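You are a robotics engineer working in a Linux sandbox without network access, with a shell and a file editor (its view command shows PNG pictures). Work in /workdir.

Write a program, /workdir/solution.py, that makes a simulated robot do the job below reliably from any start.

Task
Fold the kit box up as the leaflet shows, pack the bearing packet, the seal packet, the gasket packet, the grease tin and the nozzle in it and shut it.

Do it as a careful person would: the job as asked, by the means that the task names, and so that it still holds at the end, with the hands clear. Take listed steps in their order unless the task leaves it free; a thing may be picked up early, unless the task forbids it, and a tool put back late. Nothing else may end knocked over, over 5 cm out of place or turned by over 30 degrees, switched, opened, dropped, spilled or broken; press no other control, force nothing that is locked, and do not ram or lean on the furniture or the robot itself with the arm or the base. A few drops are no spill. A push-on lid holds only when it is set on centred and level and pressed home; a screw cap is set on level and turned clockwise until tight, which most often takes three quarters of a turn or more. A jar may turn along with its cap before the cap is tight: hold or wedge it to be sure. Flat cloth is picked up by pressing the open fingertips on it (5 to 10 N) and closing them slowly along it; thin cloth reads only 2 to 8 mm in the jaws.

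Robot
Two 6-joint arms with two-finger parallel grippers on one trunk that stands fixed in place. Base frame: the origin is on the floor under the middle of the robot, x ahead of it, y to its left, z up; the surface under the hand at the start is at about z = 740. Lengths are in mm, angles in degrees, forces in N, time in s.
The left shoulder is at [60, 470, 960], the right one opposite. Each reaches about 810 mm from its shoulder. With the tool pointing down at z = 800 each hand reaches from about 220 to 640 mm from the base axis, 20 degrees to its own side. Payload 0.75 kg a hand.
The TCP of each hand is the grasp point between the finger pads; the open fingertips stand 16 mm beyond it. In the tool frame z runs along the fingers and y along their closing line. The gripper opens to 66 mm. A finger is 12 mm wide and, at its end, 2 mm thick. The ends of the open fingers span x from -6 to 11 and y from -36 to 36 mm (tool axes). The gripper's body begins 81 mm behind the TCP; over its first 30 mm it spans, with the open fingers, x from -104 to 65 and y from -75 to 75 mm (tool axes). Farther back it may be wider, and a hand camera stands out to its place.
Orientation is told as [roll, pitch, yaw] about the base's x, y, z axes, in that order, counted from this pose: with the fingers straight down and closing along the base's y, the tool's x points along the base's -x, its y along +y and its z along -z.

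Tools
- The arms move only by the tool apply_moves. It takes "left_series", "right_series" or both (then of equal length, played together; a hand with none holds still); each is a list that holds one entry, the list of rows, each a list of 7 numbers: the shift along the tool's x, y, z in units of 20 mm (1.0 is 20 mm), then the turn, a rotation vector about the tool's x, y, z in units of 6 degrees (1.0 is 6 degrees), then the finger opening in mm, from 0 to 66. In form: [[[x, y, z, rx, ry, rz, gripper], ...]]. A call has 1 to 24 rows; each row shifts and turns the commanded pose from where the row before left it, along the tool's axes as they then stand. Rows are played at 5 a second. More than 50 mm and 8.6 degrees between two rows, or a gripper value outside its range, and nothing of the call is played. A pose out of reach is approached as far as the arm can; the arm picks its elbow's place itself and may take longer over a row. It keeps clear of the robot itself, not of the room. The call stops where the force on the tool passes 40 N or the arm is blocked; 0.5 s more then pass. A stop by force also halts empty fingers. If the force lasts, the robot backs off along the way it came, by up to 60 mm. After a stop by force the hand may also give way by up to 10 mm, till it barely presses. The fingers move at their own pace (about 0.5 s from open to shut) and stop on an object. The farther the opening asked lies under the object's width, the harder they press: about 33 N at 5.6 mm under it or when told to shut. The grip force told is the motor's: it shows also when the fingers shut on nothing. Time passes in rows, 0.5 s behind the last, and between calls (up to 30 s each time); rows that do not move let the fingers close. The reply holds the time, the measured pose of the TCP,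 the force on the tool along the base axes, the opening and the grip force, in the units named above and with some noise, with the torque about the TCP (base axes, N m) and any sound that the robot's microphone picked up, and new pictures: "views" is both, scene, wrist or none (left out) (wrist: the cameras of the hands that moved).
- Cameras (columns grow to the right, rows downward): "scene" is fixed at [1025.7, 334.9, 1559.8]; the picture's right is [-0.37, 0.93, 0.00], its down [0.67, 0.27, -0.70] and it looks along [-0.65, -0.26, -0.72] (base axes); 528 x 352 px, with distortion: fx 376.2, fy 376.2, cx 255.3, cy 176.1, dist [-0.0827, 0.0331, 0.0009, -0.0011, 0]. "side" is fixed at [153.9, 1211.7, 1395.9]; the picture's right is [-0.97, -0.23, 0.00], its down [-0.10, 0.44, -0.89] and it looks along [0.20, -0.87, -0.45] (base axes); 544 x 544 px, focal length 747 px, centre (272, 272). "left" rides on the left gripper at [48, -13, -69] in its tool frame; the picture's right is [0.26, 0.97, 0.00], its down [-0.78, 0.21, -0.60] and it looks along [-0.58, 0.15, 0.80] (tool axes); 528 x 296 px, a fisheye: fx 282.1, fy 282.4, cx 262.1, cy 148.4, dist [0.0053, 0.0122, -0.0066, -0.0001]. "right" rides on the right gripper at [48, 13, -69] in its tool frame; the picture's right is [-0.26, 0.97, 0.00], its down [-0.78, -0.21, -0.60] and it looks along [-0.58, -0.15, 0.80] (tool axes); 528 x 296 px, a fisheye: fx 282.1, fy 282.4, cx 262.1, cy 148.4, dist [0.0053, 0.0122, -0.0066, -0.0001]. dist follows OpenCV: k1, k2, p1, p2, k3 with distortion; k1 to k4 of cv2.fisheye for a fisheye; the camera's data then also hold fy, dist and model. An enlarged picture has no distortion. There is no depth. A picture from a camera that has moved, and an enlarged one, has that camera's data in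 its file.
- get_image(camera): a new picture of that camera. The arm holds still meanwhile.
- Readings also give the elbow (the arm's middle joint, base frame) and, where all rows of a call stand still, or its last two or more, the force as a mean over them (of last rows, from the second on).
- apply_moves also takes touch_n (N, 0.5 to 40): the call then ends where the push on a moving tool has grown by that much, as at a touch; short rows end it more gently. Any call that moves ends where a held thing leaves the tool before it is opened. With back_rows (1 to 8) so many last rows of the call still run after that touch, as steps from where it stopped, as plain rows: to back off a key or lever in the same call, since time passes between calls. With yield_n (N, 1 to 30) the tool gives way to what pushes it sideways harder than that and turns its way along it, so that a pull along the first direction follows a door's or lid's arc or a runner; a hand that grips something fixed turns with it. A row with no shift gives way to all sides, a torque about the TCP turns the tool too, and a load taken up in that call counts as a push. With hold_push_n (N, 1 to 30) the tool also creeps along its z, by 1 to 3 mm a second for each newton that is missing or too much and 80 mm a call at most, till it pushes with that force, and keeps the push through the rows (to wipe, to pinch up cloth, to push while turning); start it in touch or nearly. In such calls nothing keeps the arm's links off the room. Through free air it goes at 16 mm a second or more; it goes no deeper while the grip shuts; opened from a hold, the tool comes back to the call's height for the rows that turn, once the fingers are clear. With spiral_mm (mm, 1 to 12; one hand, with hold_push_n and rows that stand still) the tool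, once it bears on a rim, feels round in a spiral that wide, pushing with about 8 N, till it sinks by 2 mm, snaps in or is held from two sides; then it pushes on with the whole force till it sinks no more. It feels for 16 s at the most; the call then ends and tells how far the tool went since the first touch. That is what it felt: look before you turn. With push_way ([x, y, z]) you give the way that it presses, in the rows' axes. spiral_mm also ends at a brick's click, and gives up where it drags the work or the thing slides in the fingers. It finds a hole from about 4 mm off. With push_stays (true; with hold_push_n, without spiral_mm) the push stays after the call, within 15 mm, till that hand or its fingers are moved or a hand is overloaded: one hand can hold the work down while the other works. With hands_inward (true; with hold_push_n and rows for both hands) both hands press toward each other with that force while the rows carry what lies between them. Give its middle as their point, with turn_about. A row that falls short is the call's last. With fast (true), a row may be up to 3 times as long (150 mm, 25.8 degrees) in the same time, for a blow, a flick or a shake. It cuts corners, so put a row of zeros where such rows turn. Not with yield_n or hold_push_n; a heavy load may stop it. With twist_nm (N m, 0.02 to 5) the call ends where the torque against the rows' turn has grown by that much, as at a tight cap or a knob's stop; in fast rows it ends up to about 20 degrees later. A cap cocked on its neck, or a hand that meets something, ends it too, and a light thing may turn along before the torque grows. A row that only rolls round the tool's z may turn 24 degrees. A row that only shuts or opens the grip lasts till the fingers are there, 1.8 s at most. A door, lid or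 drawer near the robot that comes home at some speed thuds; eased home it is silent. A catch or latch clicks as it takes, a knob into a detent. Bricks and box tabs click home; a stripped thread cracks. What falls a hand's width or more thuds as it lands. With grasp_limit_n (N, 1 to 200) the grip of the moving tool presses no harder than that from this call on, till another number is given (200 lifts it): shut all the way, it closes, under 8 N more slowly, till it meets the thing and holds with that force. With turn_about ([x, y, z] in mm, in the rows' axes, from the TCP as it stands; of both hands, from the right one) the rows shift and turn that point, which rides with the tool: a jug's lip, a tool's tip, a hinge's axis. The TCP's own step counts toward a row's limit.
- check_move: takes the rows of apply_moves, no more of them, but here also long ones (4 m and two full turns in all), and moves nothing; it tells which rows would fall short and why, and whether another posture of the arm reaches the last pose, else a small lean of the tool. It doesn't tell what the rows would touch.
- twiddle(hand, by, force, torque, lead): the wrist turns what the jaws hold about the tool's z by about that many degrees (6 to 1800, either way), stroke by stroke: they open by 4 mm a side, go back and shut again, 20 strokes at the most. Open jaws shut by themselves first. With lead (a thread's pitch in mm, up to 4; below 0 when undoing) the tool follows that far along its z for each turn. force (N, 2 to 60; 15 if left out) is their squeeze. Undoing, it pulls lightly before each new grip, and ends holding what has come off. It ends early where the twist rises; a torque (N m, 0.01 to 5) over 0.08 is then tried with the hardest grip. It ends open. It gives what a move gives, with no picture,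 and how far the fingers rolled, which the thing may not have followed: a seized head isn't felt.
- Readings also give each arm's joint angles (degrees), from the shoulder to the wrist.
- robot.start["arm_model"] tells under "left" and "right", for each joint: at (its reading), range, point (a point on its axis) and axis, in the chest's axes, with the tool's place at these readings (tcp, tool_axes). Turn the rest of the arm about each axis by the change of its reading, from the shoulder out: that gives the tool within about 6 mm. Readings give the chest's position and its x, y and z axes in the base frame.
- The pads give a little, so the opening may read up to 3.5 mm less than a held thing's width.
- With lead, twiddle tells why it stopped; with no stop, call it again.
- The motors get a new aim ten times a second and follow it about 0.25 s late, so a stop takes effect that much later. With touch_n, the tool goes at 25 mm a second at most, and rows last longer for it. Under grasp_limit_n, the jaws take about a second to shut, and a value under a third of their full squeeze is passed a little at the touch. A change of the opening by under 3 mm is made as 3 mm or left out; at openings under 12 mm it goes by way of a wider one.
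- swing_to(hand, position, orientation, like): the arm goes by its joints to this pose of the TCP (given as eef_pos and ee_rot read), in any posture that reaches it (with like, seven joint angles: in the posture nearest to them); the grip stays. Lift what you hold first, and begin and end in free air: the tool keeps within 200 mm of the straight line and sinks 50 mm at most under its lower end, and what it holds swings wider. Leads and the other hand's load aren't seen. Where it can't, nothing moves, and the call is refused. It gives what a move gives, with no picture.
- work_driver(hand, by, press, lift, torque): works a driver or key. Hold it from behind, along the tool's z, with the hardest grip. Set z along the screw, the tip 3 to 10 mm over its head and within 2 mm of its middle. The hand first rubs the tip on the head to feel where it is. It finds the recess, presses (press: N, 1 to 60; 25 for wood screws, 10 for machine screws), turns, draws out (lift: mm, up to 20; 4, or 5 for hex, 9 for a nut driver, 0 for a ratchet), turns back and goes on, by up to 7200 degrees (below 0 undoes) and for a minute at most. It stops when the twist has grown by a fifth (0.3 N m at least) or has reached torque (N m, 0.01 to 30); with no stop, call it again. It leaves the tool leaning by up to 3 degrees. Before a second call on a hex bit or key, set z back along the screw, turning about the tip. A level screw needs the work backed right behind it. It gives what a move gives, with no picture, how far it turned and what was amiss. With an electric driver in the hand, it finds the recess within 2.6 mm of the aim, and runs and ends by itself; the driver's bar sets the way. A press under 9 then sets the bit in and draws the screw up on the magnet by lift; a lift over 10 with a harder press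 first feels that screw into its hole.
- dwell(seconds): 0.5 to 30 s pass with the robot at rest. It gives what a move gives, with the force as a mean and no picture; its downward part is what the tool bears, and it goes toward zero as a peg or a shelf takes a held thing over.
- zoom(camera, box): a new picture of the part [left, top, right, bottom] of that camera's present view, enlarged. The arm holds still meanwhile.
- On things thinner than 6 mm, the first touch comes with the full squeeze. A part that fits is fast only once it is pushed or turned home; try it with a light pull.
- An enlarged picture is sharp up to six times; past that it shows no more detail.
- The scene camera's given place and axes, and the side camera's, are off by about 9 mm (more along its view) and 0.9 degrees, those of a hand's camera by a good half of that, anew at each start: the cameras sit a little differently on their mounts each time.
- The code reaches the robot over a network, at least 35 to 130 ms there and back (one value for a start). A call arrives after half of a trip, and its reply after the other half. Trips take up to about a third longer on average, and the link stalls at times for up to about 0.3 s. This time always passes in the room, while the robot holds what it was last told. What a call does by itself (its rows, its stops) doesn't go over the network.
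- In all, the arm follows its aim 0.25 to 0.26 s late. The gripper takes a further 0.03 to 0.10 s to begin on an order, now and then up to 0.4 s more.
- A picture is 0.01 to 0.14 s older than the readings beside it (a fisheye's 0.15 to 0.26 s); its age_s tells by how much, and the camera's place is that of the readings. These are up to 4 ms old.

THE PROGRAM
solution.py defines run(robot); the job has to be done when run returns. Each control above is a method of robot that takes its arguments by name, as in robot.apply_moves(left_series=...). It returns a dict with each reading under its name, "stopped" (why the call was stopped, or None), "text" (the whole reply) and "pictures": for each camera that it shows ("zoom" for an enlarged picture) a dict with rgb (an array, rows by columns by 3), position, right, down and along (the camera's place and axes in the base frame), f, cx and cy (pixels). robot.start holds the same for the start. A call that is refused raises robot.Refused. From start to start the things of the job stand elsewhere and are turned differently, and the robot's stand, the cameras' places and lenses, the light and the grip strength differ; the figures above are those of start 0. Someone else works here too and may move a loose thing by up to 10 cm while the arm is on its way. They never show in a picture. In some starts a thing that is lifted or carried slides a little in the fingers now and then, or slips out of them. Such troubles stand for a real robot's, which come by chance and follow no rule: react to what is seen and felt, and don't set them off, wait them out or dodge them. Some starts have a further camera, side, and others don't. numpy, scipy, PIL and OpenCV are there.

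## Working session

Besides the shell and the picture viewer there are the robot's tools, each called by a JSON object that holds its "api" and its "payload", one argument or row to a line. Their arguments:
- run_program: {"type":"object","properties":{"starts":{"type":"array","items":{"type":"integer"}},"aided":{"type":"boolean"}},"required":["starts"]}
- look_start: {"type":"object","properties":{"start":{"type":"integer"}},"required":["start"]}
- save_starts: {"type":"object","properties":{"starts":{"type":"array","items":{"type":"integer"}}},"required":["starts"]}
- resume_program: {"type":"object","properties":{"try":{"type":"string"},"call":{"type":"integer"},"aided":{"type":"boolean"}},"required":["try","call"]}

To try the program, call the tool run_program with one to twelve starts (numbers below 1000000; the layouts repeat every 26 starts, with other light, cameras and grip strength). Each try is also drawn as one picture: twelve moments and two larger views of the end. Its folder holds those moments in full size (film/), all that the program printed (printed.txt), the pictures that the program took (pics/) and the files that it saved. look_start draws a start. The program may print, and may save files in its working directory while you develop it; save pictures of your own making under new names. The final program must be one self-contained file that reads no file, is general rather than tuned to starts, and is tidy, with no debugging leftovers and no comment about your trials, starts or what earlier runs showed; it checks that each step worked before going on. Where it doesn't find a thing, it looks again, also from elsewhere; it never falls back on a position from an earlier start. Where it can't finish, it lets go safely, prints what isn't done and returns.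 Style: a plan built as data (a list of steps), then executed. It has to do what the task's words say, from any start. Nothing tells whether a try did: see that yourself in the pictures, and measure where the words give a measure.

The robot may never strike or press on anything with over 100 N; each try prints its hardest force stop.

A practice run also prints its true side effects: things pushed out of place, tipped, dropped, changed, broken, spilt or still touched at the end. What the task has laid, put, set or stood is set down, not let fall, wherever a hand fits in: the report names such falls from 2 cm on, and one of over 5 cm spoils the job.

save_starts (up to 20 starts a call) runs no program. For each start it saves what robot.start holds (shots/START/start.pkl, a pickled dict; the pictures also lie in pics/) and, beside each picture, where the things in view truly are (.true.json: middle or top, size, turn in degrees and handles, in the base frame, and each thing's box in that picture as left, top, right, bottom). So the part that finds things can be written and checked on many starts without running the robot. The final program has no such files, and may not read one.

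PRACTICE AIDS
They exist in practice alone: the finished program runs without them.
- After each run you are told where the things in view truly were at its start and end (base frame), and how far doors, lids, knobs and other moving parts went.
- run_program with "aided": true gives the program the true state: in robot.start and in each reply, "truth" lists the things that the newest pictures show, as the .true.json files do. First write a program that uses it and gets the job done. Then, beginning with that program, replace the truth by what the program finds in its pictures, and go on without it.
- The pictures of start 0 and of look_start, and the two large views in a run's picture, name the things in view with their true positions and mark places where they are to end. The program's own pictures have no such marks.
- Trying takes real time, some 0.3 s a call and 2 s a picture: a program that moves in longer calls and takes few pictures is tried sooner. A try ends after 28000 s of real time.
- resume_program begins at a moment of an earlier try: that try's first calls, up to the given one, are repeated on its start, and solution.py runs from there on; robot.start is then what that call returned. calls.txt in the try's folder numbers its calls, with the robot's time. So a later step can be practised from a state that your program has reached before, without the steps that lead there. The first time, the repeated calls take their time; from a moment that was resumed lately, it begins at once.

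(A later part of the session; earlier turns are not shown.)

```bash
cd /workdir; cat dev/fold.py dev/work.py
```

```text
# ---------------------------------------------------------------- folding a flap that lies on the bench

RECESS = 5.8
HOVER = 75.0
LEVEL = -2.7
SQUEEZES = [11, 18, 30, 24, 30, 30, 14, 30]


def rest_angle(peak):
    """The angle that a crease springs back to."""
    return 0.6 * max(peak - 12, 0)


class Straddle:
    """A hand over a crease: one fingertip presses the panel inside it, the other works the flap.

    The hand rolls about the pressing fingertip, which stands 'inside' mm from the crease."""

    def __init__(self, rig, arm, box, name, eye, along=0.0):
        self.rig, self.arm, self.eye = rig, arm, eye
        _, point, out, _ = PANELS[name]
        self.crease, self.out = box.at(*point) + along * eye, box.way(*out)
        self.width, self.angle = FLAP_WIDTH[name.split()[-1]], max(box.angles[name], 0)
        self.press = float(np.clip(25 - 11 * self.out @ unit((arm.shoulder - self.crease) * (1, 1, 0)), 17, 36 if self.angle < 3 else 26))
        self.inside = self.roll = 0.0
        for self.slant in range(0, 25, 4):
            ends = [self.pose(LEVEL, 66).shifted(-5 * self.out), self.pose(38, 40).shifted(-(15 + self.angle / 2) * self.out)]
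            if arm.strain(ends) < 0.7:
                break

    def pose(self, roll, opening, height=CARD):
        c, s = cos_sin(roll)
        tip = self.crease - self.inside * self.out + height * EZ
        along = s * self.out - c * EZ
        axes = tool_axes(along - np.tan(np.radians(self.slant)) * self.eye, self.eye)
        return placed(tip + (c * self.out + s * EZ) * opening / 2, axes, TIP + (4.8 * EX if self.slant else 0))

    def edge(self, roll, angle):
        """The flap's outer corner, across the jaws and up the fingers from the pressing fingertip."""
        (c, s), (cr, sr) = cos_sin(angle), cos_sin(roll)
        corner = vec(self.inside + self.width * c + s * CARD / 2, self.width * s - (1 + c) * CARD / 2)
        return corner @ (cr, sr), corner @ (-sr, cr)

    def opening(self, roll, angle):
        """The opening at which the outer finger holds the flap at this angle."""
        across, up = self.edge(roll, angle)
        at_edge = across - np.tan(np.radians(RECESS)) * max(up, 0)
        if angle < roll + 80:
            return at_edge
        c, s = cos_sin(angle)
        return max(at_edge, (self.inside * s + CARD / 2 * (1 + c)) / max(cos_sin(angle - roll)[1], 0.05))

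    def carried(self, roll):
        """The stage at this roll while the flap's edge doesn't slide on the finger."""
        angles = np.arange(self.angle, 110)
        angle = np.interp(self.edge(LEVEL, self.angle)[1], [self.edge(roll, a)[1] for a in angles], angles)
        return roll, self.opening(roll, angle)

    def go(self, stages, press, grip=None, lead=0.0, **options):
        """Move through (roll, opening) stages; the fingers are told 'grip', or 'lead' mm less than the opening."""
        self.roll = stages[-1][0]
        grips = [float(np.clip(opening - lead, 0, 66)) for _, opening in stages] if grip is None else grip
        track = self.rig.line(self.arm, [self.pose(*stage) for stage in stages], grips, pace=8, spin=4.5, push=-press * EZ)
        return self.rig.play({self.arm: track}, **options)

    def land(self, inside, press):
        self.inside = inside
        self.rig.travel(self.arm, self.pose(0, 66, HOVER), 66)
        self.rig.move(self.arm, self.pose(LEVEL, 66, 10), 66)
        self.rig.settle(self.arm, 1.5)
        return self.go([(LEVEL, 66)], 0) and self.go([(LEVEL, 66)], press)

    def leave(self):
        """Ease the press, open the fingers about the pressing one, roll back and rise."""
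        width = self.arm.width
        self.go([(self.roll, width)], 9, lead=1)
        self.go([(self.roll, opening) for opening in np.linspace(width, 66, int((66 - width) / 4) + 2)[1:]] + [(0, 66)], 9)
        self.rig.move(self.arm, [self.pose(0, 66), self.pose(0, 66, HOVER)], 66)

    def lift(self, squeeze):
        """Catch the edge of a low flap and roll it up as far as the arm reaches."""
        arm = self.arm
        if self.land(63 - self.opening(LEVEL, self.angle) + self.inside, self.press):
            self.go([self.carried(LEVEL)], self.press, 46, rest=5, grasp_limit_n=9)
            caught = arm.width
            self.go([self.carried(roll) for roll in np.r_[-2, -2, np.arange(-1, 16, 1.5)]], self.press, caught - 12, grasp_limit_n=squeeze)
            log("   caught", caught, arm.width, arm.squeeze)
            if arm.squeeze > 3 and not arm.lost:
                stages = [self.carried(roll) for roll in np.arange(16, 47, 2.0)]
                stages = [stage for stage in stages if arm.solve(self.pose(*stage).shifted(-12 * self.out)) is not None]
                self.go(stages, self.press, arm.width - 16, grasp_limit_n=10)
                log("   rolled", stages[-1], arm.width, arm.squeeze, truth_now(self.rig, self.arm))
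        self.leave()

    def fold(self, peak):
        """Close the fingers on a flap that stands clear of the bench till it is bent to 'peak', or as far as the jaws allow."""
        inside = min(48, 62 - self.opening(LEVEL, self.angle) + self.inside)
        peak, press = min(peak, 62 + 3 * inside), min(self.press, 22)
        if self.land(inside, press):
            way = np.linspace((LEVEL, self.angle), (LEVEL, self.angle + 22), 5)
            stages = [(roll, self.opening(roll, angle)) for roll, angle in way]
            self.go(stages, press, lead=2, rest=1, grasp_limit_n=16)
            log("   tried", self.arm.width, round(stages[-1][1], 1), self.arm.squeeze)
            if self.arm.width < stages[-1][1] + 5:
                stages = [(roll, self.opening(roll, angle)) for roll, angle in np.r_[np.linspace(way[-1], (33, peak - 22), 10)[1:], np.linspace((33, peak - 22), (29, peak), 5)[1:]]]
                self.go(stages, press, lead=6, rest=2, grasp_limit_n=30)
            else:
                self.go([self.carried(roll) for roll in np.arange(0, 45, 2.0)], press, self.arm.width - 10, grasp_limit_n=10)
            log("   folded", round(inside), peak, self.arm.width, round(stages[-1][1], 1), self.arm.squeeze, truth_now(self.rig, self.arm))
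        self.leave()


def raise_flap(job, arm, name, eye, along, peak):
    """Work a flap that lies on the bench till it rests as one does that was bent to 'peak'."""
    squeezes = iter(SQUEEZES)
    for _ in range(12):
        centre_box(job)
        hand = Straddle(job.rig, arm, job.box, name, job.box.way(*eye), along)
        if hand.angle > rest_angle(peak) - 7:
            return
        if hand.angle < 28:
            hand.lift(next(squeezes, 30) if hand.angle < 3 else 12)
        else:
            hand.fold(peak)
        job.look(arm, name)
    raise Failed(f"the {name} doesn't stay up")


# ---------------------------------------------------------------- work with both hands

def prop_pose(arm, point, lean=0.0):
    """Shut fingertips on a point, leaning away from the shoulder as far as the reach asks."""
    away = (point - arm.shoulder) * (1, 1, 0)
    c, s = cos_sin(max(lean, (np.linalg.norm(away) - 550) / 3.2))
    return placed(point, tool_axes(s * unit(away) - c * EZ, -away), TIP)


def hold_down(rig, spots, force):
    """Stand shut fingertips on {arm: pose} and press."""
    for arm, pose in spots.items():
        rig.travel(arm, pose.shifted(HOVER * EZ), 0)
    rig.play({arm: rig.line(arm, [pose.shifted(8 * EZ)]) for arm, pose in spots.items()}, rest=1)
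    for arm in spots:
        rig.settle(arm, 2)
    rig.play({arm: rig.line(arm, [pose, pose], pace=4, push=[NO_PUSH, -force * EZ]) for arm, pose in spots.items()})


def lift_off(rig, *arms):
    """Take the press off and rise."""
    rig.play({arm: rig.line(arm, [Pose(np.r_[arm.pose().p[:2], arm.target().p[2]], arm.target().R).shifted(up * EZ)
                                  for up in (0, 12, HOVER)]) for arm in arms})


def slide_blank(job, goal):
    """Slide the blank along the bench under the fingertips of both hands."""
    rig, start = job.rig, job.box.place
    step = np.r_[goal[:2] - start[:2], wrap(goal[2] - start[2])]
    count = int(max(np.linalg.norm(step[:2]), 4 * abs(step[2])) / 8) + 2
    boxes = [Box(start + step * i / count) for i in range(count + 1)]
    ways = {arm: [prop_pose(arm, box.at(0, y, CARD)) for box in boxes] for arm, y in ((job.fore, 30), (job.aft, -200))}
    hold_down(rig, {arm: way[0] for arm, way in ways.items()}, 9)
    tracks = {}
    for arm, way in ways.items():
        pushes = [3 * unit(b(TIP) - a(TIP) + 1e-6) - 9 * EZ for a, b in zip(way, way[1:])]
        tracks[arm] = rig.line(arm, way[:1], push=pushes[0])[-1:] + [rig.line(arm, [pose], push=push)[-1] for pose, push in zip(way[1:], pushes)]
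    rig.play(tracks, rest=1)
    lift_off(rig, *ways)


def centre_box(job):
    """Bring the box back to its working place if it has strayed."""
    for _ in range(4):
        if np.linalg.norm(job.box.place[:2] - job.home[:2]) < 16 and abs(wrap(job.box.place[2] - job.home[2])) < 4:
            return
        slide_blank(job, job.home)
        job.rig.travel(job.aft, rest_pose(job.aft))
        job.look(job.fore)
    raise Failed("the box doesn't slide to its working place")


def pinch_pose(frame, point, inward, eye, depth=16.0):
    """Jaws across a panel, the fingertips 'depth' inside a point of its edge; all given in the flat blank."""
    along = frame.R @ unit(vec(*inward, 0))
    return placed(frame(vec(*point, CARD / 2)) + depth * along, tool_axes(along, frame.R @ vec(*eye, 0)), TIP)


def lever_far_side(job, tilt=54):
    """Hold the far side flat and tip the blank up by the near side, which breaks the far crease."""
    rig, box, arm = job.rig, job.box, job.fore
    grasp = pinch_pose(box.frames({"near side": max(box.angles["near side"], 75)})["near side"], (-133.2, 35), (1, -0.3), (0, 1), 24)
    rig.travel(arm, grasp.shifted(-50 * grasp.R[:, 2]), 36)
    hold_down(rig, {job.aft: prop_pose(job.aft, box.at(120, -88, CARD), 10)}, 22)
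    rig.move(arm, grasp, pace=12)
    rig.move(arm, grasp, 0, rest=2, grasp_limit_n=20)
    job.state("pinched")
    arc = [grasp.about(box.at(86.5, 0, CARD / 2), np.cross(EZ, box.way(1, 0)), a) for a in np.arange(3, tilt + 1, 3)]
    rig.move(arm, arc, rest=1)
    job.state("tilted")
    rig.move(arm, arc[::-2] + [grasp])
    rig.move(arm, grasp, 36, rest=1)
    rig.move(arm, grasp.shifted(-50 * grasp.R[:, 2]))
    lift_off(rig, job.aft)


def turn_ear(job, arm, name, peak=145):
    """Pinch an ear by its top edge and swing it in about its crease, with its side upright."""
    rig, box = job.rig, job.box
    side, (x, y), (_, out), _ = PANELS[name]
    s = np.sign(x)

    def pose(side_angle, angle, eye):
        spot = box.frames({side: side_angle, name: angle})[name](vec(s * 116.5, y + out * 31, CARD / 2))
        outward = box.frames({side: 90, name: angle})[name].R @ (out * EY)
        away = unit((spot - arm.shoulder) * (1, 1, 0)) * (s > 0)
        return placed(spot, tool_axes(0.18 * (outward @ away) * outward + 0.06 * away - EZ, eye * outward), TIP)

    eye = min((1, -1), key=lambda eye: arm.strain(pose(90, angle, eye) for angle in np.linspace(box.angles[name], peak, 15)))
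    grasp = pose(max(box.angles[side], 80), box.angles[name], eye)
    rig.travel(arm, grasp.shifted(45 * EZ), 44)
    rig.move(arm, grasp, pace=12)
    rig.move(arm, grasp, 0, rest=2, grasp_limit_n=12)
    rig.move(arm, [pose(88, angle, eye) for angle in np.linspace(box.angles[name], peak, 19)[1:]], spin=8.4, rest=1)
    rig.move(arm, [pose(80, angle, eye) for angle in np.linspace(peak, rest_angle(peak), 9)[1:]], spin=8.4)
    rig.move(arm, arm.target(), 30, rest=1)
    rig.move(arm, arm.target().shifted(55 * EZ))


def lift_front_wall(job):
    """Pull the front wall up by the standing inner wall: first with the base held down beside the crease, then from farther off."""
    rig, box, arm = job.rig, job.box, job.fore

    def pose(wall, slope):
        frame = box.frames({"front wall": wall, "inner wall": slope - box.angles["wall top"] - wall})["inner wall"]
        return placed(frame(vec(0, 157, CARD / 2)), tool_axes(frame.R @ vec(wall / 200, -1, 0), box.way(-1, 0)), TIP)

    start = box.angles["front wall"], sum(box.angles[name] for name in ("front wall", "wall top", "inner wall"))
    grasp = pose(*start)
    rig.travel(arm, grasp.shifted(-50 * grasp.R[:, 2]), 44)
    rig.move(arm, grasp, pace=12)
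    if start[0] < 8:
        hold_down(rig, {job.aft: prop_pose(job.aft, box.at(0, 15, CARD), 20)}, 28)
        rig.move(arm, grasp, 0, rest=2, grasp_limit_n=30)
        way = np.linspace(start, (45, 76), 12)[1:]
        rig.move(arm, [pose(*stage) for stage in way], push=[np.interp(wall, (0, 8, 20, 40), (0, 7, 7, 2)) * EZ for wall, _ in way], rest=1)
        job.state("broken")
        start = 22, 76
        rig.move(arm, pose(*start))
        lift_off(rig, job.aft)
    hold_down(rig, {job.aft: prop_pose(job.aft, box.at(0, -110, CARD))}, 22)
    rig.move(arm, arm.target(), 0, rest=2, grasp_limit_n=20)
    rig.move(arm, [pose(*stage).shifted(-2 * EZ) for stage in np.linspace(start, (92, 114), 14)[1:]], push=box.way(0, -2), rest=1)
    job.state("up")
    rig.move(arm, [pose(*stage) for stage in np.linspace((92, 114), (48, 98), 6)[1:]])
    rig.move(arm, arm.target(), 44, rest=1)
    rig.move(arm, arm.target().shifted(-40 * arm.target().R[:, 2]))
```

```bash
cd /workdir; cat old/lid.py old/over.py; cat dev/devkit.py
```

```text
def press_ear(job, arm, name):
    """Sweep an ear on round with one finger and press it toward its side, the other finger outside that."""
    rig, box = job.rig, job.box
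    side, (x, y), (_, out), _ = PANELS[name]
    s = np.sign(x)
    axes = tool_axes(box.way(0, -0.2 * out, -1), box.way(0, out))

    def stage(angle):
        c, sine = cos_sin(angle)
        opening = max(34 * sine + 9, 12.5)
        face = 88 + 30 * cos_sin(box.angles[side])[0] + 5 * sine
        return placed(box.at(s * (face - opening / 2), y + out * (34 * c + 4), 29), axes, TIP), opening

    start = box.angles[name] - 22
    pose, opening = stage(start)
    rig.travel(arm, pose.shifted(50 * EZ), opening)
    rig.move(arm, pose, pace=12)
    poses, openings = zip(*[stage(angle) for angle in np.linspace(start, 174, 13)[1:]])
    rig.move(arm, list(poses), list(openings), rest=3, grasp_limit_n=14)
    job.state("pressed")
    poses, openings = zip(*[stage(angle) for angle in np.linspace(174, 84, 7)[1:]])
    rig.move(arm, list(poses) + [poses[-1].shifted(55 * EZ)], list(openings) + [openings[-1]])


def stand_pose(box, point, toward, tilt):
    """Shut fingertips on a point of the box, leaning toward its front (1) or back (-1), the camera on the robot's side."""
    c, s = cos_sin(tilt)
    return placed(box.at(*point), tool_axes(box.way(0, toward * s, -c), box.way(-1, 0)), TIP)


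def raise_back_wall(job):
    """Hold the tray down and lift the lid by its near wing till the back wall stands and the lid's crease has given."""
    rig, box, arm = job.rig, job.box, job.aft

    def pose(wall, lid):
        frame = box.frames({'back wall': wall, 'lid': lid})['near wing']
        c, s = cos_sin(40 - 0.5 * (wall + lid))
        return placed(frame(vec(-100, -225, CARD / 2)), tool_axes(box.way(0, s, -c), box.way(0, -1)), TIP)

    hold_down(rig, {job.fore: stand_pose(box, (45, 40, CARD), -1, 20)}, 24)
    grasp = pose(0, 0)
    rig.travel(arm, grasp.shifted(-55 * grasp.R[:, 2]), 36)
    rig.move(arm, grasp, pace=12)
    rig.move(arm, grasp, 0, rest=2, grasp_limit_n=14)
    job.state('pinched')
    rig.move(arm, [pose(wall, 3) for wall in np.linspace(0, 66, 14)[1:]], push=[np.interp(i, (0, 1, 6), (1, 2.5, 0.7)) * EZ for i in range(13)], rest=1)
    job.state('lifted')
    rig.move(arm, [pose(wall, 0) for wall in np.linspace(66, 33, 7)[1:]])
    rig.move(arm, arm.target(), 30, rest=1)
    rig.move(arm, arm.target().shifted(-55 * arm.target().R[:, 2]))
    job.state('released')
    box.angles.update({'back wall': 32, 'lid': 0})
    reach_behind(job)
    rig.move(arm, [behind_lid(box, *w) for w in np.linspace((32, 0), (90, 0), 11)[1:]], rest=1)
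    job.state('up')
    rig.move(arm, [behind_lid(box, *w) for w in np.linspace((90, 0), (90, 28), 5)[1:]], push=box.way(0, 2), rest=1)
    job.state('broken')
    rig.move(arm, [behind_lid(box, *w) for w in np.r_[np.linspace((90, 28), (90, 8), 4)[1:], np.linspace((90, 8), (44, 6), 9)[1:]]])
    rig.move(arm, [arm.target().shifted(box.way(0, -25)), arm.target().shifted(box.way(0, -30, 60))])
    lift_off(rig, job.fore)


def behind_lid(box, wall, lid, off=0.0):
    """Steep shut fingers behind the lid's end, or on its top once it leans forward."""
    edge = box.frames({'back wall': wall, 'lid': lid})['lid'](vec(-25, -282.6, -2 - off))
    c, s = cos_sin(max(wall + lid, 90))
    return stand_pose(box, box.base().inverse()(edge) + 28 * vec(0, c, -s), 1, 25)


def reach_behind(job):
    rig, box = job.rig, job.box
    pose = behind_lid(box, box.angles['back wall'], box.angles['lid'])
    rig.travel(job.aft, pose.shifted(box.way(0, -30, 90)), 0)
    rig.move(job.aft, [pose.shifted(box.way(0, -30, -5)), pose])


def shut_lid(job):
    rig, box, fore, aft = job.rig, job.box, job.fore, job.aft

    pose = lambda *a: behind_lid(box, *a)
    rest = box.angles['back wall'], box.angles['lid']
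    guard = stand_pose(box, (20, 77, 51), -1, 52)
    hold_down(rig, {fore: guard}, 6)
    reach_behind(job)
    for a, b in ((rest, (88, 10)), ((88, 10), (88, 45)), ((88, 45), (88, 58))):
        rig.move(aft, [pose(*w) for w in np.linspace(a, b, 9)[1:]], rest=1)
        job.state(f'lid{b}')
    job.save('half')
    if box.angles['lid']<50: return
    rig.move(fore, [guard, guard.shifted(box.way(0, 22, 22))])
    rig.move(aft, [pose(88, lid) for lid in (62, 66, 70, 72.5)], rest=1)
    job.state('low')
    rig.move(fore, guard.shifted(box.way(0, -13, 22)), pace=5, rest=1)
    job.state('tucked')
    rig.move(aft, [pose(88, lid) for lid in (75, 78, 81)], rest=1)
    job.state('entered')
    rig.move(fore, guard.shifted(box.way(0, 40, 40)))
    job.state('clear')
    for p in (3, 12):
        rig.move(aft, pose(90, 90, -2), pace=4, push=-p * EZ, rest=2)
        job.state(f'home{p}')
    lift_off(rig, aft)
    job.state('free')
    job.scene(y=0, z=40, half=170)
def over(job):
    rig,box,F=job.rig,job.box,job.fore
    ax=tool_axes(-EZ,box.way(-1,0))
    def pose(fw,wt,iw,w,r=32):
        tip=box.frames({'front wall':fw,'wall top':wt,'inner wall':iw})['inner wall'](vec(0,135.3+r,0))
        return placed(tip+box.way(0,w/2),ax,TIP),w
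    a0=vec(*[box.angles[n] for n in('front wall','wall top','inner wall')],66)
    p,w=pose(*a0);rig.travel(F,p.shifted(box.way(0,25,45)),w);rig.move(F,p.shifted(box.way(0,25)))
    last=a0
    for a,push in(((84,6,72,66),(0,-1.2,-1)),((86,12,100,66),(0,0,-4)),((88,25,105,36),(0,0,-4)),((90,55,100,24),(0,0,-4))):
        st=[pose(*v) for v in np.linspace(last,a,9)[1:]];last=a
        rig.move(F,[s[0] for s in st],[s[1] for s in st],push=box.way(*push),rest=1,grasp_limit_n=30);job.state(str(a));job.scene(y=50,half=110)
    job.save('over')


# ---------------------------------------------------------------- DEV ONLY
import pickle, time, os
np.set_printoptions(precision=1, suppress=True, linewidth=220)
def log(*a):
    with open('log.txt','a') as f: print(*a,file=f)
SHORT={'left side':'LS','right side':'RS','left front ear':'LFE','right front ear':'RFE','left back ear':'LBE','right back ear':'RBE','front wall':'FW','wall top':'WT','inner wall':'IW','back wall':'BW','lid':'LID','left lid wing':'LW','right lid wing':'RW','lid flap':'FL'}
def truth_str(tr):
    o=[]
    for t in tr or []:
        if t['name']=='kit box': o.insert(0,f"box{[int(v) for v in t['centre']]} y{wrap(t['yaw']+180):.0f} t{t['tilt']}")
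        elif 'now' in t and abs(t['now'])>=1: o.append(f"{SHORT[t['name'][8:]]}={t['now']:.0f}")
    return ' '.join(o[:1]+sorted(o[1:]))
class Spy:
    """wraps the robot, counts calls, keeps replies"""
    def __init__(s,robot): s.r=robot;s.start=robot.start;s.Refused=robot.Refused;s.n=0;s.calls=[];s.truth=robot.start.get('truth')
    def __getattr__(s,name):
        def f(**kw):
            r=getattr(s.r,name)(**kw);s.n+=1;s.truth=r.get('truth',s.truth)
            s.calls.append((name,kw,{k:v for k,v in r.items() if k!='pictures'}))
            if name in('apply_moves','swing_to','dwell'):
                ex=[x for x in r['text'].split('\n') if not x.startswith(('left_','right_','chest','t:','left joints','right joints','stops so far'))]
                if ex or r['stopped']: log('   !!',s.n,*[e[:130] for e in ex])
            return r
        return f
def true_box(rig):
    t={t['name']:t for t in rig.robot.truth}['kit box'];return on_bench(t['centre'][0],t['centre'][1],t['yaw']+180)
def show(rig,arm,tag='',spot=(0,0,0),box=None):
    box=box or true_box(rig);P=arm.pose();T=arm.target();inv=box.inverse()
    log(rig.robot.n,tag,arm.name[0],'at',inv(P(spot)),'e',inv.R@(P(spot)-T(spot)),'F',inv.R@arm.force,'w',arm.width,'|',truth_str(rig.robot.truth))
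def snap(rig,P,half=150,cam='scene',tag=''):
    v=View(rig.scene if cam=='scene' else rig.side);u=v.project(np.array([P]))[0];w=half*v.lens['f']/np.linalg.norm(P-v.pose.p)
    r=rig.robot.zoom(camera=cam,box=[int(u[0]-w),int(u[1]-w*.66),int(u[0]+w),int(u[1]+w*.66)])
    log(rig.robot.n,'snap',tag,truth_str(r.get('truth')))
def pic(rig,arm,tag=''):
    r=rig.robot.get_image(camera=arm.name);p=r['pictures'][arm.name]
    log(rig.robot.n,'pic',tag,arm.name[0],truth_str(r.get('truth')))
    rig.shots.append((rig.robot.n,arm.name,p,arm.pose()*arm.mount(),arm.pose(),arm.width,r.get('truth')))
def checkpoint(rig,name,extra=None):
    rig.take(rig.robot.dwell(seconds=0.5))
    st={a.name:{k:((v.p,v.R) if isinstance(v,Pose) else v) for k,v in a.__dict__.items()} for a in rig.arms}
    pickle.dump((st,rig.scene,rig.side,rig.robot.n,extra),open(f'ck_{name}.pkl','wb'));log('CHECKPOINT',name,'call',rig.robot.n)
def restore(rig,blob):
    st,rig.scene,rig.side,rig.robot.n,extra=pickle.loads(blob)
    for a in rig.arms:
        a.lost=False;a.__dict__.update(st[a.name]);a.command=Pose(*a.command)
    return extra
def dev_rig(robot):
    rig=Rig(Spy(robot));rig.shots=[]
    rig.scene=robot.start['pictures'].get('scene');rig.side=robot.start['pictures'].get('side');return rig
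def finish(rig):
    pickle.dump(rig.robot.calls,open('calls.pkl','wb'))
    pickle.dump([(n,h,p,(c.p,c.R),(t.p,t.R),w,tr) for n,h,p,c,t,w,tr in rig.shots],open('shots.pkl','wb'))
def run(robot):
    rig=dev_rig(robot)
    try: experiment(rig)
    except Exception:
        import traceback;log(traceback.format_exc())
    finish(rig)
def resume(rig,path):
    return restore(rig,open('/workdir/runs/'+path,'rb').read())
def lean(toward,deg):
    """fingers' direction: down, pointing by deg toward a horizontal direction"""
    return unit(np.asarray(toward,float))*np.sin(np.radians(deg))-EZ*np.cos(np.radians(deg))
def ramp(rig,goals,n=3,rest=1,**kw):
    """goals {arm:(pose,grip,push)} reached together in n rows"""
    tracks={}
    for arm,(pose,grip,push) in goals.items():
        here,q=arm.target(),arm.goal;step=(pose or here).minus(here);tr=[]
        for i in range(1,n+1):
            q=arm.solve(here.nudged(step*i/n),q)
            if q is None: raise Failed('reach')
            tr.append((q,float(arm.grip+(grip-arm.grip)*i/n),arm.push+(push-arm.push)*i/n))
        tracks[arm]=tr
    return rig.play(tracks,rest,**kw)
def angle(rig,short):
    for t in rig.robot.truth:
        if 'now' in t and SHORT[t['name'][8:]]==short: return t['now']
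def moved(rig,box0,true0):
    """calibrated box frame after the true box moved"""
    return box0*true0.inverse()*true_box(rig)
def truth_now(rig,arm):
    if rig.robot.truth is None: return ''
    rig.robot.get_image(camera=arm.name);return truth_str(rig.robot.truth)
def tbox(rig):
    """aided: box frame in calibrated coordinates"""
    return rig.gauge*true_box(rig)

def own_name(n,flip):
    a,b=('far','near')[::flip];return n.replace('lid wing','wing').replace('left',a).replace('right',b)
class TrueJob:
    """aided stand-in for the tracker"""
    def __init__(s,rig,path):
        s.rig=rig;ex=resume(rig,path)
        if isinstance(ex,dict): rig.gauge=Pose(*ex['gauge']);s.box=Box(ex['place'],ex['angles'])
        else: rig.gauge=on_bench(*ex)*true_box(rig).inverse();s.box=Box(ex)
        s.fore,s.aft=rig.arms[::s.box.flip]
    def update(s):
        b=tbox(s.rig);s.box.place=vec(b.p[0],b.p[1],np.degrees(np.arctan2(b.R[1,0],b.R[0,0])))
        for t in s.rig.robot.truth:
            if 'now' in t: s.box.angles[own_name(t['name'][8:],s.box.flip)]=t['now']
    def look(s,arm,name=None,view=True):
        rig=s.rig
        if view:
            for d,sl in((290,-15),(260,-10),(230,0)):
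                pose=look_pose(arm,s.box.at(0,-10 if name not in('lid','lid flap','far wing','near wing') else -170),d,-55*arm.sign,sl)
                if arm.solve(pose,np.zeros(6)) is not None: break
            rig.travel(arm,pose,66,rest=1)
        pic(rig,arm,name);s.update()
        if name and name not in [own_name(t['name'][8:],s.box.flip) for t in rig.robot.truth]: s.part(name)
    def part(s,name):
        snap(s.rig,s.box.frames()[name](vec(*np.mean(PANELS[name][3],0),0)),45,tag=name);s.update()
    def scene(s,tag='',y=0,half=170,z=20,cam='scene'):
        snap(s.rig,s.box.at(0,y,z),half,cam=cam,tag=tag);s.update()
    def state(s,tag=''):
        r=s.rig.robot.get_image(camera='scene');s.update();inv=s.box.base().inverse()
        log(s.rig.robot.n,tag,truth_str(r['truth']),'|',*[f"{a.name[0]} {inv(a.pose()(TIP)).round().astype(int)} e{(inv.R@(a.pose()(TIP)-a.target()(TIP))).round().astype(int)} w{a.width} g{a.squeeze}" for a in (s.fore,s.aft) if a.pose().p[2]<950])
    def save(s,name): checkpoint(s.rig,name,dict(gauge=(s.rig.gauge.p,s.rig.gauge.R),place=s.box.place,angles=s.box.angles))
```

```bash
cd /workdir; cat dev/track.py dev/parts.py
```

```text
# ---------------------------------------------------------------- following the box while it is folded

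def blank_map():
    """For each half millimetre of the flat blank the number of the panel that lies there, else -1."""
    image = np.full((1100, 600), -1, "i2")
    for k, (_, _, _, outline) in enumerate(PANELS.values()):
        cv2.fillPoly(image, [np.round((np.array(outline) + (150, 340)) * 16).astype("i4")], k, shift=3)
    return image


BLANK_MAP = blank_map()


def panel_at(points):
    column, row = np.clip(np.round((points[..., :2] + (150, 340)) * 2), 0, (599, 1099)).astype(int).T
    return BLANK_MAP[row, column]


def panel_edges():
    """Points round all panels of the flat blank: the panel's number, the point, the way along, the way out, and if it's a cut edge."""
    rows = []
    for k, (name, (parent, _, _, outline)) in enumerate(PANELS.items()):
        corners = [vec(x, y, CARD / 2) for x, y in outline]
        turning = np.sign(cv2.contourArea(np.array(outline, "f4"), True))
        joined = [j for j, (other, entry) in enumerate(PANELS.items()) if other == parent or entry[0] == name]
        for a, b in zip(corners, corners[1:] + corners[:1]):
            count, along = int(np.linalg.norm(b - a) / 4), unit(b - a) * turning
            for share in (np.arange(count) + 0.5) / max(count, 1):
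                point, out = a + (b - a) * share, np.cross(along, EZ)
                rows.append((k, point, along, out, panel_at(point + out) not in joined))
    return [np.array(column) for column in zip(*rows)]


EDGE_PANEL, EDGE_POINT, EDGE_ALONG, EDGE_OUT, EDGE_CUT = panel_edges()


def stacked(box):
    frames = box.frames().values()
    return np.array([frame.p for frame in frames]), np.array([frame.R for frame in frames])


def carried_by(frames, panels, points, as_ways=False):
    return np.einsum("nij,nj->ni", frames[1][panels], points) + (0 if as_ways else frames[0][panels])


def first_card(frames, eye, points):
    """How far beyond each point the ray from the eye first meets card; negative where the point is hidden."""
    span = np.linalg.norm(points - eye, axis=1)
    nearest = np.full(len(points), 1e4)
    for k, (origin, axes) in enumerate(zip(*frames)):
        start, rays = (eye - origin) @ axes, (points - eye) @ axes
        share = (CARD / 2 - start[2]) / (rays[:, 2] + 1e-9)
        met = (panel_at(start + share[:, None] * rays) == k) & (share > 0)
        nearest = np.where(met, np.minimum(nearest, (share - 1) * span), nearest)
    return nearest


class Sight(View):
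    """A hand camera's picture, prepared for finding the card's edges."""

    def __init__(self, picture, pose, fingers):
        super().__init__(picture, pose)
        red, green, blue = np.moveaxis(cv2.GaussianBlur(self.rgb.astype("f4"), (0, 0), 0.7), -1, 0)
        tint, maps = (2 * red - green - blue) / (2 * red + green + blue + 40), colour_maps(self.rgb)
        self.hidden = np.maximum(fingers, cv2.dilate(cv2.morphologyEx(maps["black"], cv2.MORPH_OPEN, disc(5)), disc(3)))
        bench, card = (np.median(np.r_[tint[(maps[name] > 0) & (self.hidden == 0)], usual]) for name, usual in (("bench", -0.2), ("card", 0.2)))
        self.card = np.clip((tint - bench) / (card - bench), 0, 1).astype("f4")
        light = np.log(red + green + 40)
        rough = np.hypot(cv2.Sobel(light, -1, 1, 0), cv2.Sobel(light, -1, 0, 1))
        self.rough = (cv2.GaussianBlur(np.minimum(rough, 1), (0, 0), 1.3) - cv2.GaussianBlur(np.minimum(rough, 1), (0, 0), 5))

    def edges(self, frames, pose, chosen=slice(None)):
        """The edges in sight: their panels, their points in the blank, pixels, outward normals, and which have the bench behind."""
        panels, flat = EDGE_PANEL[chosen], EDGE_POINT[chosen]
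        points = carried_by(frames, panels, flat)
        along, out = (carried_by(frames, panels, ways[chosen], True) for ways in (EDGE_ALONG, EDGE_OUT))
        back = pose.p - points
        back /= np.linalg.norm(back, axis=1, keepdims=True)
        facing, rim = np.sum(back * frames[1][panels, :, 2], 1), np.sum(back * out, 1)
        aside = np.cross(along, back)
        aside *= np.sign(np.sum(aside * out, 1) + 1e-9)[:, None] / np.linalg.norm(aside, axis=1, keepdims=True)
        behind = first_card(frames, pose.p, points + 3.5 * aside)
        bare = behind > 5e3
        height = CARD / 2 * np.sign(facing) * np.where(rim < 0, 1, np.where(bare, -1, 0))
        flat = flat + height[:, None] * EZ
        points = carried_by(frames, panels, flat)
        pixels, normal = normals(self, points, points + along, pose)
        normal *= np.sign(np.sum(normal * (self.project(points + aside, pose) - pixels), 1))[:, None]
        seen = (bare | (EDGE_CUT[chosen] & (behind > 5))) & (first_card(frames, pose.p, points - 2 * aside) > -6)
        seen &= sample(self.hidden, pixels, 1) == 0
        return panels[seen], flat[seen], pixels[seen], normal[seen], bare[seen]

    def responses(self, pixels, normal, bare, offsets, blur=1.5):
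        """How much the picture looks like such an edge, from 0 to 1, at these offsets along the normals."""
        grid = pixels[:, None] + offsets[:, None] * normal[:, None]
        step = sample(self.card, grid - blur * normal[:, None]) - sample(self.card, grid + blur * normal[:, None])
        return np.where(bare[:, None], 1.15 * step, sample(self.rough, grid) / 0.25) * (sample(self.hidden, grid, 1) == 0)

    def agreement(self, frames, pose, chosen, slack):
        """For each edge point in sight, how well the picture bears it out within 'slack' pixels."""
        _, _, pixels, normal, bare = self.edges(frames, pose, chosen)
        if len(pixels) == 0:
            return np.zeros(0)
        return np.clip(self.responses(pixels, normal, bare, np.arange(-slack, slack + 1.0)).max(1), 0, 1) - np.where(bare, 0.4, 0.35)


def find_box(box, sights, reach, swing):
    """Where within 'reach' mm and 'swing' degrees the box's shadow shape best covers the card in the pictures."""
    step = 2.5
    xs, ys = np.meshgrid(*[np.arange(-370 - reach, 370 + reach + 1, step)] * 2, indexing="ij")
    middle, half = box.at(0, -70)[:2], int(370 / step)
    ground = np.dstack([xs + middle[0], ys + middle[1], xs * 0 + BENCH_Z])
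    tops = [sample((2 * sight.card - 1) * (1 - sight.hidden), sight.project(ground), 0) for sight in sights]
    best = (-np.inf,)
    for yaw in np.arange(-swing, swing + 1, 3.0):
        turned, score = Box(box.place + (0, 0, yaw), box.angles), 0
        for sight, top in zip(sights, tops):
            shape, eye = np.zeros((2 * half + 1,) * 2, "u1"), sight.pose.p
            for name, frame in turned.frames().items():
                corners = frame([(x, y, CARD / 2) for x, y in PANELS[name][3]])
                corners = eye + (corners - eye) * (eye[2] - BENCH_Z) / np.maximum(eye[2] - corners[:, 2:], 20)
                cv2.fillPoly(shape, [np.round(((corners[:, 1::-1] - middle[::-1]) / step + half) * 8).astype("i4")], 1, shift=3)
            inner = shape - 0.7 * cv2.erode(shape, np.ones((15, 15), "u1"))
            rim = cv2.dilate(shape, np.ones((15, 15), "u1")) - shape
            score = score + cv2.matchTemplate(top, (inner - rim).astype("f4"), cv2.TM_CCORR)
        i, j = np.unravel_index(np.argmax(score), score.shape)
        if score[i, j] > best[0]:
            best = (score[i, j], turned.place + (i * step - reach, j * step - reach, 0))
    return Box(best[1], box.angles)


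def fit_box(box, sights, doubts, reaches):
    """Lay the box's edges on the pictures; the angles named in 'doubts' and the cameras may give. Gives the box and the cameras."""
    names = list(doubts)
    prior = np.diag(np.r_[30, 30, 10, list(doubts.values()), np.tile(LOOK_SLOP, len(sights))] ** -2.0)

    def state(x):
        angles = {name: box.angles[name] + change for name, change in zip(names, x[3:])}
        return (Box(box.place + x[:3], {**box.angles, **angles}),
                [sight.pose.nudged(six) for sight, six in zip(sights, x[3 + len(names):].reshape(-1, 6))])

    x = np.zeros(len(prior))
    for reach in reaches:
        now, poses = state(x)
        frames, marks, weights = stacked(now), [], []
        for sight, pose in zip(sights, poses):
            panels, flat, pixels, normal, bare = sight.edges(frames, pose)
            offsets = np.arange(-reach - 1, reach + 1.1, 0.5)
            shift, height = peaks(sight.responses(pixels, normal, bare, offsets), offsets, reach)
            marks.append((panels, flat, pixels + shift[:, None] * normal, normal))
            weights.append((height > 0.4) * np.where(bare, 0.3, 0.12 * (reach < 6)))

        def error(y):
            moved, cameras = state(y)
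            laid = stacked(moved)
            return np.concatenate([np.sum((sight.project(carried_by(laid, panels, flat), camera) - found) * normal, 1)
                                   for sight, camera, (panels, flat, found, normal) in zip(sights, cameras, marks)])

        x, _, _ = refine(error, x, prior, np.concatenate(weights), max(reach / 4, 0.7), [0.05] * len(x))
    return state(x)


def carried_panels(name):
    return [name] + [each for child, entry in PANELS.items() if entry[0] == name for each in carried_panels(child)]


def agreement(box, sights, poses, names, slack=1):
    """How well the pictures bear out each edge point of these panels."""
    chosen, frames = np.isin(EDGE_PANEL, [list(PANELS).index(name) for name in names]), stacked(box)
    return np.concatenate([sight.agreement(frames, pose, chosen, slack) for sight, pose in zip(sights, poses)])


def scan_creases(box, sights, poses, names, gain=0.0):
    """Set one crease, or two that follow each other, to the angles that the pictures bear out best, if that gains enough."""
    if len(names) == 1:
        tries, slack = np.arange(-24 if "ear" in names[0] else -2, 125, 2.0)[:, None], 1
    else:
        tries, slack = np.array(np.meshgrid(*[box.angles[name] + np.arange(-32, 33, 4.0) for name in names])).reshape(2, -1).T, 2
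    scores = [agreement(Box(box.place, {**box.angles, **dict(zip(names, angles))}), sights, poses, carried_panels(names[0]), slack).sum()
              for angles in tries]
    if max(scores) > agreement(box, sights, poses, carried_panels(names[0]), slack).sum() + gain:
        box.angles.update(zip(names, tries[np.argmax(scores)]))


def track_box(box, sights, worked, reach, swing):
    """The box in new pictures, after the groups of creases in 'worked' were handled, and the share of its edges that is found."""
    box, handled = find_box(box, sights, reach, swing), sum(worked, ())
    box, poses = fit_box(box, sights, {}, (10, 6, 3))
    for names in worked:
        scan_creases(box, sights, poses, names)
    for name in FLAPS:
        found = agreement(box, sights, poses, [name])
        if len(found) > 15 and np.mean(found > 0) < 0.45 and name not in handled:
            scan_creases(box, sights, poses, (name,), 12)
    box, poses = fit_box(box, sights, {name: 5 for name in handled}, (6, 3))
    for names in worked:
        scan_creases(box, sights, poses, names, 2)
    box, poses = fit_box(box, sights, {name: 6 if name in handled else 1.5 if box.angles[name] > 4 else 0.3 for name in FLAPS}, (4, 3, 2))
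    box.poses = poses  # dev
    return box, np.mean(agreement(box, sights, poses, PANELS) > 0)


# ---------------------------------------------------------------- finding the parts

def ring(radius, height):
    return [(radius * np.cos(a), radius * np.sin(a), height) for a in np.linspace(0, 2 * np.pi, 24, endpoint=False)]


def disc(radius):
    return cv2.getStructuringElement(cv2.MORPH_ELLIPSE, (2 * int(radius) + 1,) * 2)


def block(size):
    return [(x * size[0] / 2, y * size[1] / 2, z * size[2]) for x in (-1, 1) for y in (-1, 1) for z in (0, 1)]


class Part:
    """A thing to be packed: its size, its colour, its place in the box and where it was last seen (x, y, turn)."""

    def __init__(self, name, size, colour, slot, tips, shape=None):
        self.name, self.size, self.colour, self.slot, self.tips = name, vec(*size), colour, slot, tips
        self.round = shape is not None
        self.shape = np.array(shape or block(size), float)
        self.outside = np.array(sum((ring(size[0] / 2, z) for z in (2, size[2])), []) if self.round else
                                [(a + b) / 2 for a in self.shape for b in self.shape])
        self.place = None

    def yaws(self):
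        return [0] if self.round else np.arange(0, 90 if self.size[0] == self.size[1] else 180, 3.0)


def kit():
    return {part.name: part for part in [
        Part("bearing packet", (46, 46, 28), "yellow", (-44, 19), 7),
        Part("seal packet", (40, 40, 26), "blue", (6, 22), 7),
        Part("gasket packet", (36, 52, 18), "red", (51, 16), 4),
        Part("grease tin", (43, 43, 22), "green and white", (-33, -37), 6, ring(20.3, 22)),
        Part("nozzle", (34, 34, 30), "black", (28, -38), 2.5, ring(17, 0) + ring(17, 9) + ring(6, 30))]}


def colour_maps(rgb):
    """For each colour that matters, how far each pixel has it."""
    smooth = cv2.GaussianBlur(rgb.astype("f4") / 255, (0, 0), 0.7)
    hue, strength, light = np.moveaxis(cv2.cvtColor(smooth, cv2.COLOR_RGB2HSV), -1, 0)
    lit = light > 0.1
    bench = (hue > 95) & (hue < 178) & (strength > 0.14) & lit
    card = (hue > 16) & (hue < 64) & (strength > 0.22) & (strength < np.where(hue > 43, 0.62, 0.85)) & lit
    usual = np.median(light[(bench | card) & (light > 0.25)]) if np.any((bench | card) & (light > 0.25)) else 0.5
    streaks = cv2.morphologyEx(smooth[..., 2], cv2.MORPH_TOPHAT, np.ones((9, 9), "u1")) / usual
    greenness = smooth[..., 1] / (smooth[..., 0] + smooth[..., 2] + 0.1)
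    vivid = bench & (light > 0.6 * usual) & (greenness > 1.2 * np.median(np.r_[greenness[bench], 0.75]))
    maps = {"yellow": (hue > 43) & (hue < 72) & (strength > 0.62) & lit,
            "blue": (hue > 200) & (hue < 250) & (strength > 0.5) & lit,
            "red": ((hue > 340) | (hue < 12)) & (strength > 0.55) & lit,
            "black": (light < 0.62 * usual) & (strength * light < 0.075) & ~((bench | card) & (strength > 0.3)),
            "green and white": vivid | (streaks > 0.1) | ((strength < 0.17) & (light > usual)),
            "bench": bench, "card": card, "ground": bench | card, "thing": ~(bench | card), "seen": light >= 0}
    maps["packet"] = maps["yellow"] | maps["blue"] | maps["red"]
    return {name: pixels.astype("f4") for name, pixels in maps.items()}


def finger_mask(pictures):
    """The pixels that the open fingers cover in all pictures of a hand's camera."""
    dark = (np.mean([colour_maps(rgb)["black"] for rgb in pictures], 0) > 0.7).astype("u1")
    return cv2.dilate(cv2.morphologyEx(dark, cv2.MORPH_OPEN, np.ones((5, 5), "u1")), np.ones((7, 7), "u1")).astype("f4")


class Survey(View):
    """A hand camera's picture, sorted by colour."""

    def __init__(self, picture, pose, fingers):
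        super().__init__(picture, pose)
        self.maps = {name: pixels * (1 - fingers) for name, pixels in colour_maps(self.rgb).items()}

    def from_above(self, middle, reach, step, height, *colours):
        """These colours' maps, laid on a level square about 'middle'."""
        xs, ys = np.meshgrid(*[np.arange(-reach, reach + step / 2, step)] * 2, indexing="ij")
        pixels = self.project(np.dstack([xs + middle[0], ys + middle[1], xs * 0 + BENCH_Z + height]))
        return [sample(self.maps[colour], pixels, 0) for colour in colours]

    def match(self, part, near, reach, step, floor, yaws):
        """For each turn and each place within 'reach' of a point, how well the part's outline fits there: 1 is perfect."""
        eye, half, level = self.pose.p, int(54 / step), floor + part.shape[:, 2].mean()
        own, body, ground, seen, packet = self.from_above(near, reach + 54, step, level, part.colour, "thing", "ground", "seen", "packet")
        if part.round:
            own = body = cv2.morphologyEx(own, cv2.MORPH_CLOSE, disc(8 / step)) - 2 * packet
        for yaw in yaws:
            corners = on_bench(*near, yaw)(part.shape + floor * EZ)
            corners = eye + (corners - eye) * (eye[2] - BENCH_Z - level) / (eye[2] - corners[:, 2:])
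            hull = cv2.convexHull(np.round(((corners[:, 1::-1] - near[::-1]) / step + half) * 8).astype("i4"))
            inside = cv2.fillConvexPoly(np.zeros((2 * half + 1,) * 2, "u1"), hull, 1, shift=3)
            rim = cv2.dilate(inside, disc(7 / step)) - inside
            filled, coloured, spilt, clear, around = (
                cv2.matchTemplate(image, (mask / mask.sum()).astype("f4"), cv2.TM_CCORR)
                for image, mask in ((body, inside), (own, inside), (body, rim), (ground, rim), (seen, rim)))
            yield ((filled - (1.4 if part.round else 0.7) * np.abs(spilt)) * np.clip(coloured / 0.3, 0, 1) * np.clip(clear / (0.6 * around + 0.01), 0, 1)
                   * np.clip(around * 5 - 3, 0, 1))

    def fit_part(self, part, near, floor):
        scores = np.array(list(self.match(part, near, 16, 1.0, floor, part.yaws())))
        k, i, j = np.unravel_index(np.argmax(scores), scores.shape)
        return scores.max(), np.r_[near + (i - 16, j - 16), part.yaws()[k]]

    def find_part(self, part, middle, reach, floor=0.0):
        """The part's place within 'reach' of a point, or None."""
        step, found = 2.0, [(0.0, None)]
        votes = next(self.match(part, middle[:2], reach, step, floor, [0]))
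        for _ in range(3):
            i, j = np.unravel_index(np.argmax(votes), votes.shape)
            if votes[i, j] > 0.2:
                found.append(self.fit_part(part, middle[:2] + vec(i, j) * step - reach, floor))
            cv2.circle(votes, (int(j), int(i)), 20, 0, -1)
        score, place = max(found, key=lambda entry: entry[0])
        if score > 0.4:
            score, place = self.fit_part(part, place[:2], floor)
        self.score = score
        return place if score > 0.6 else None
```

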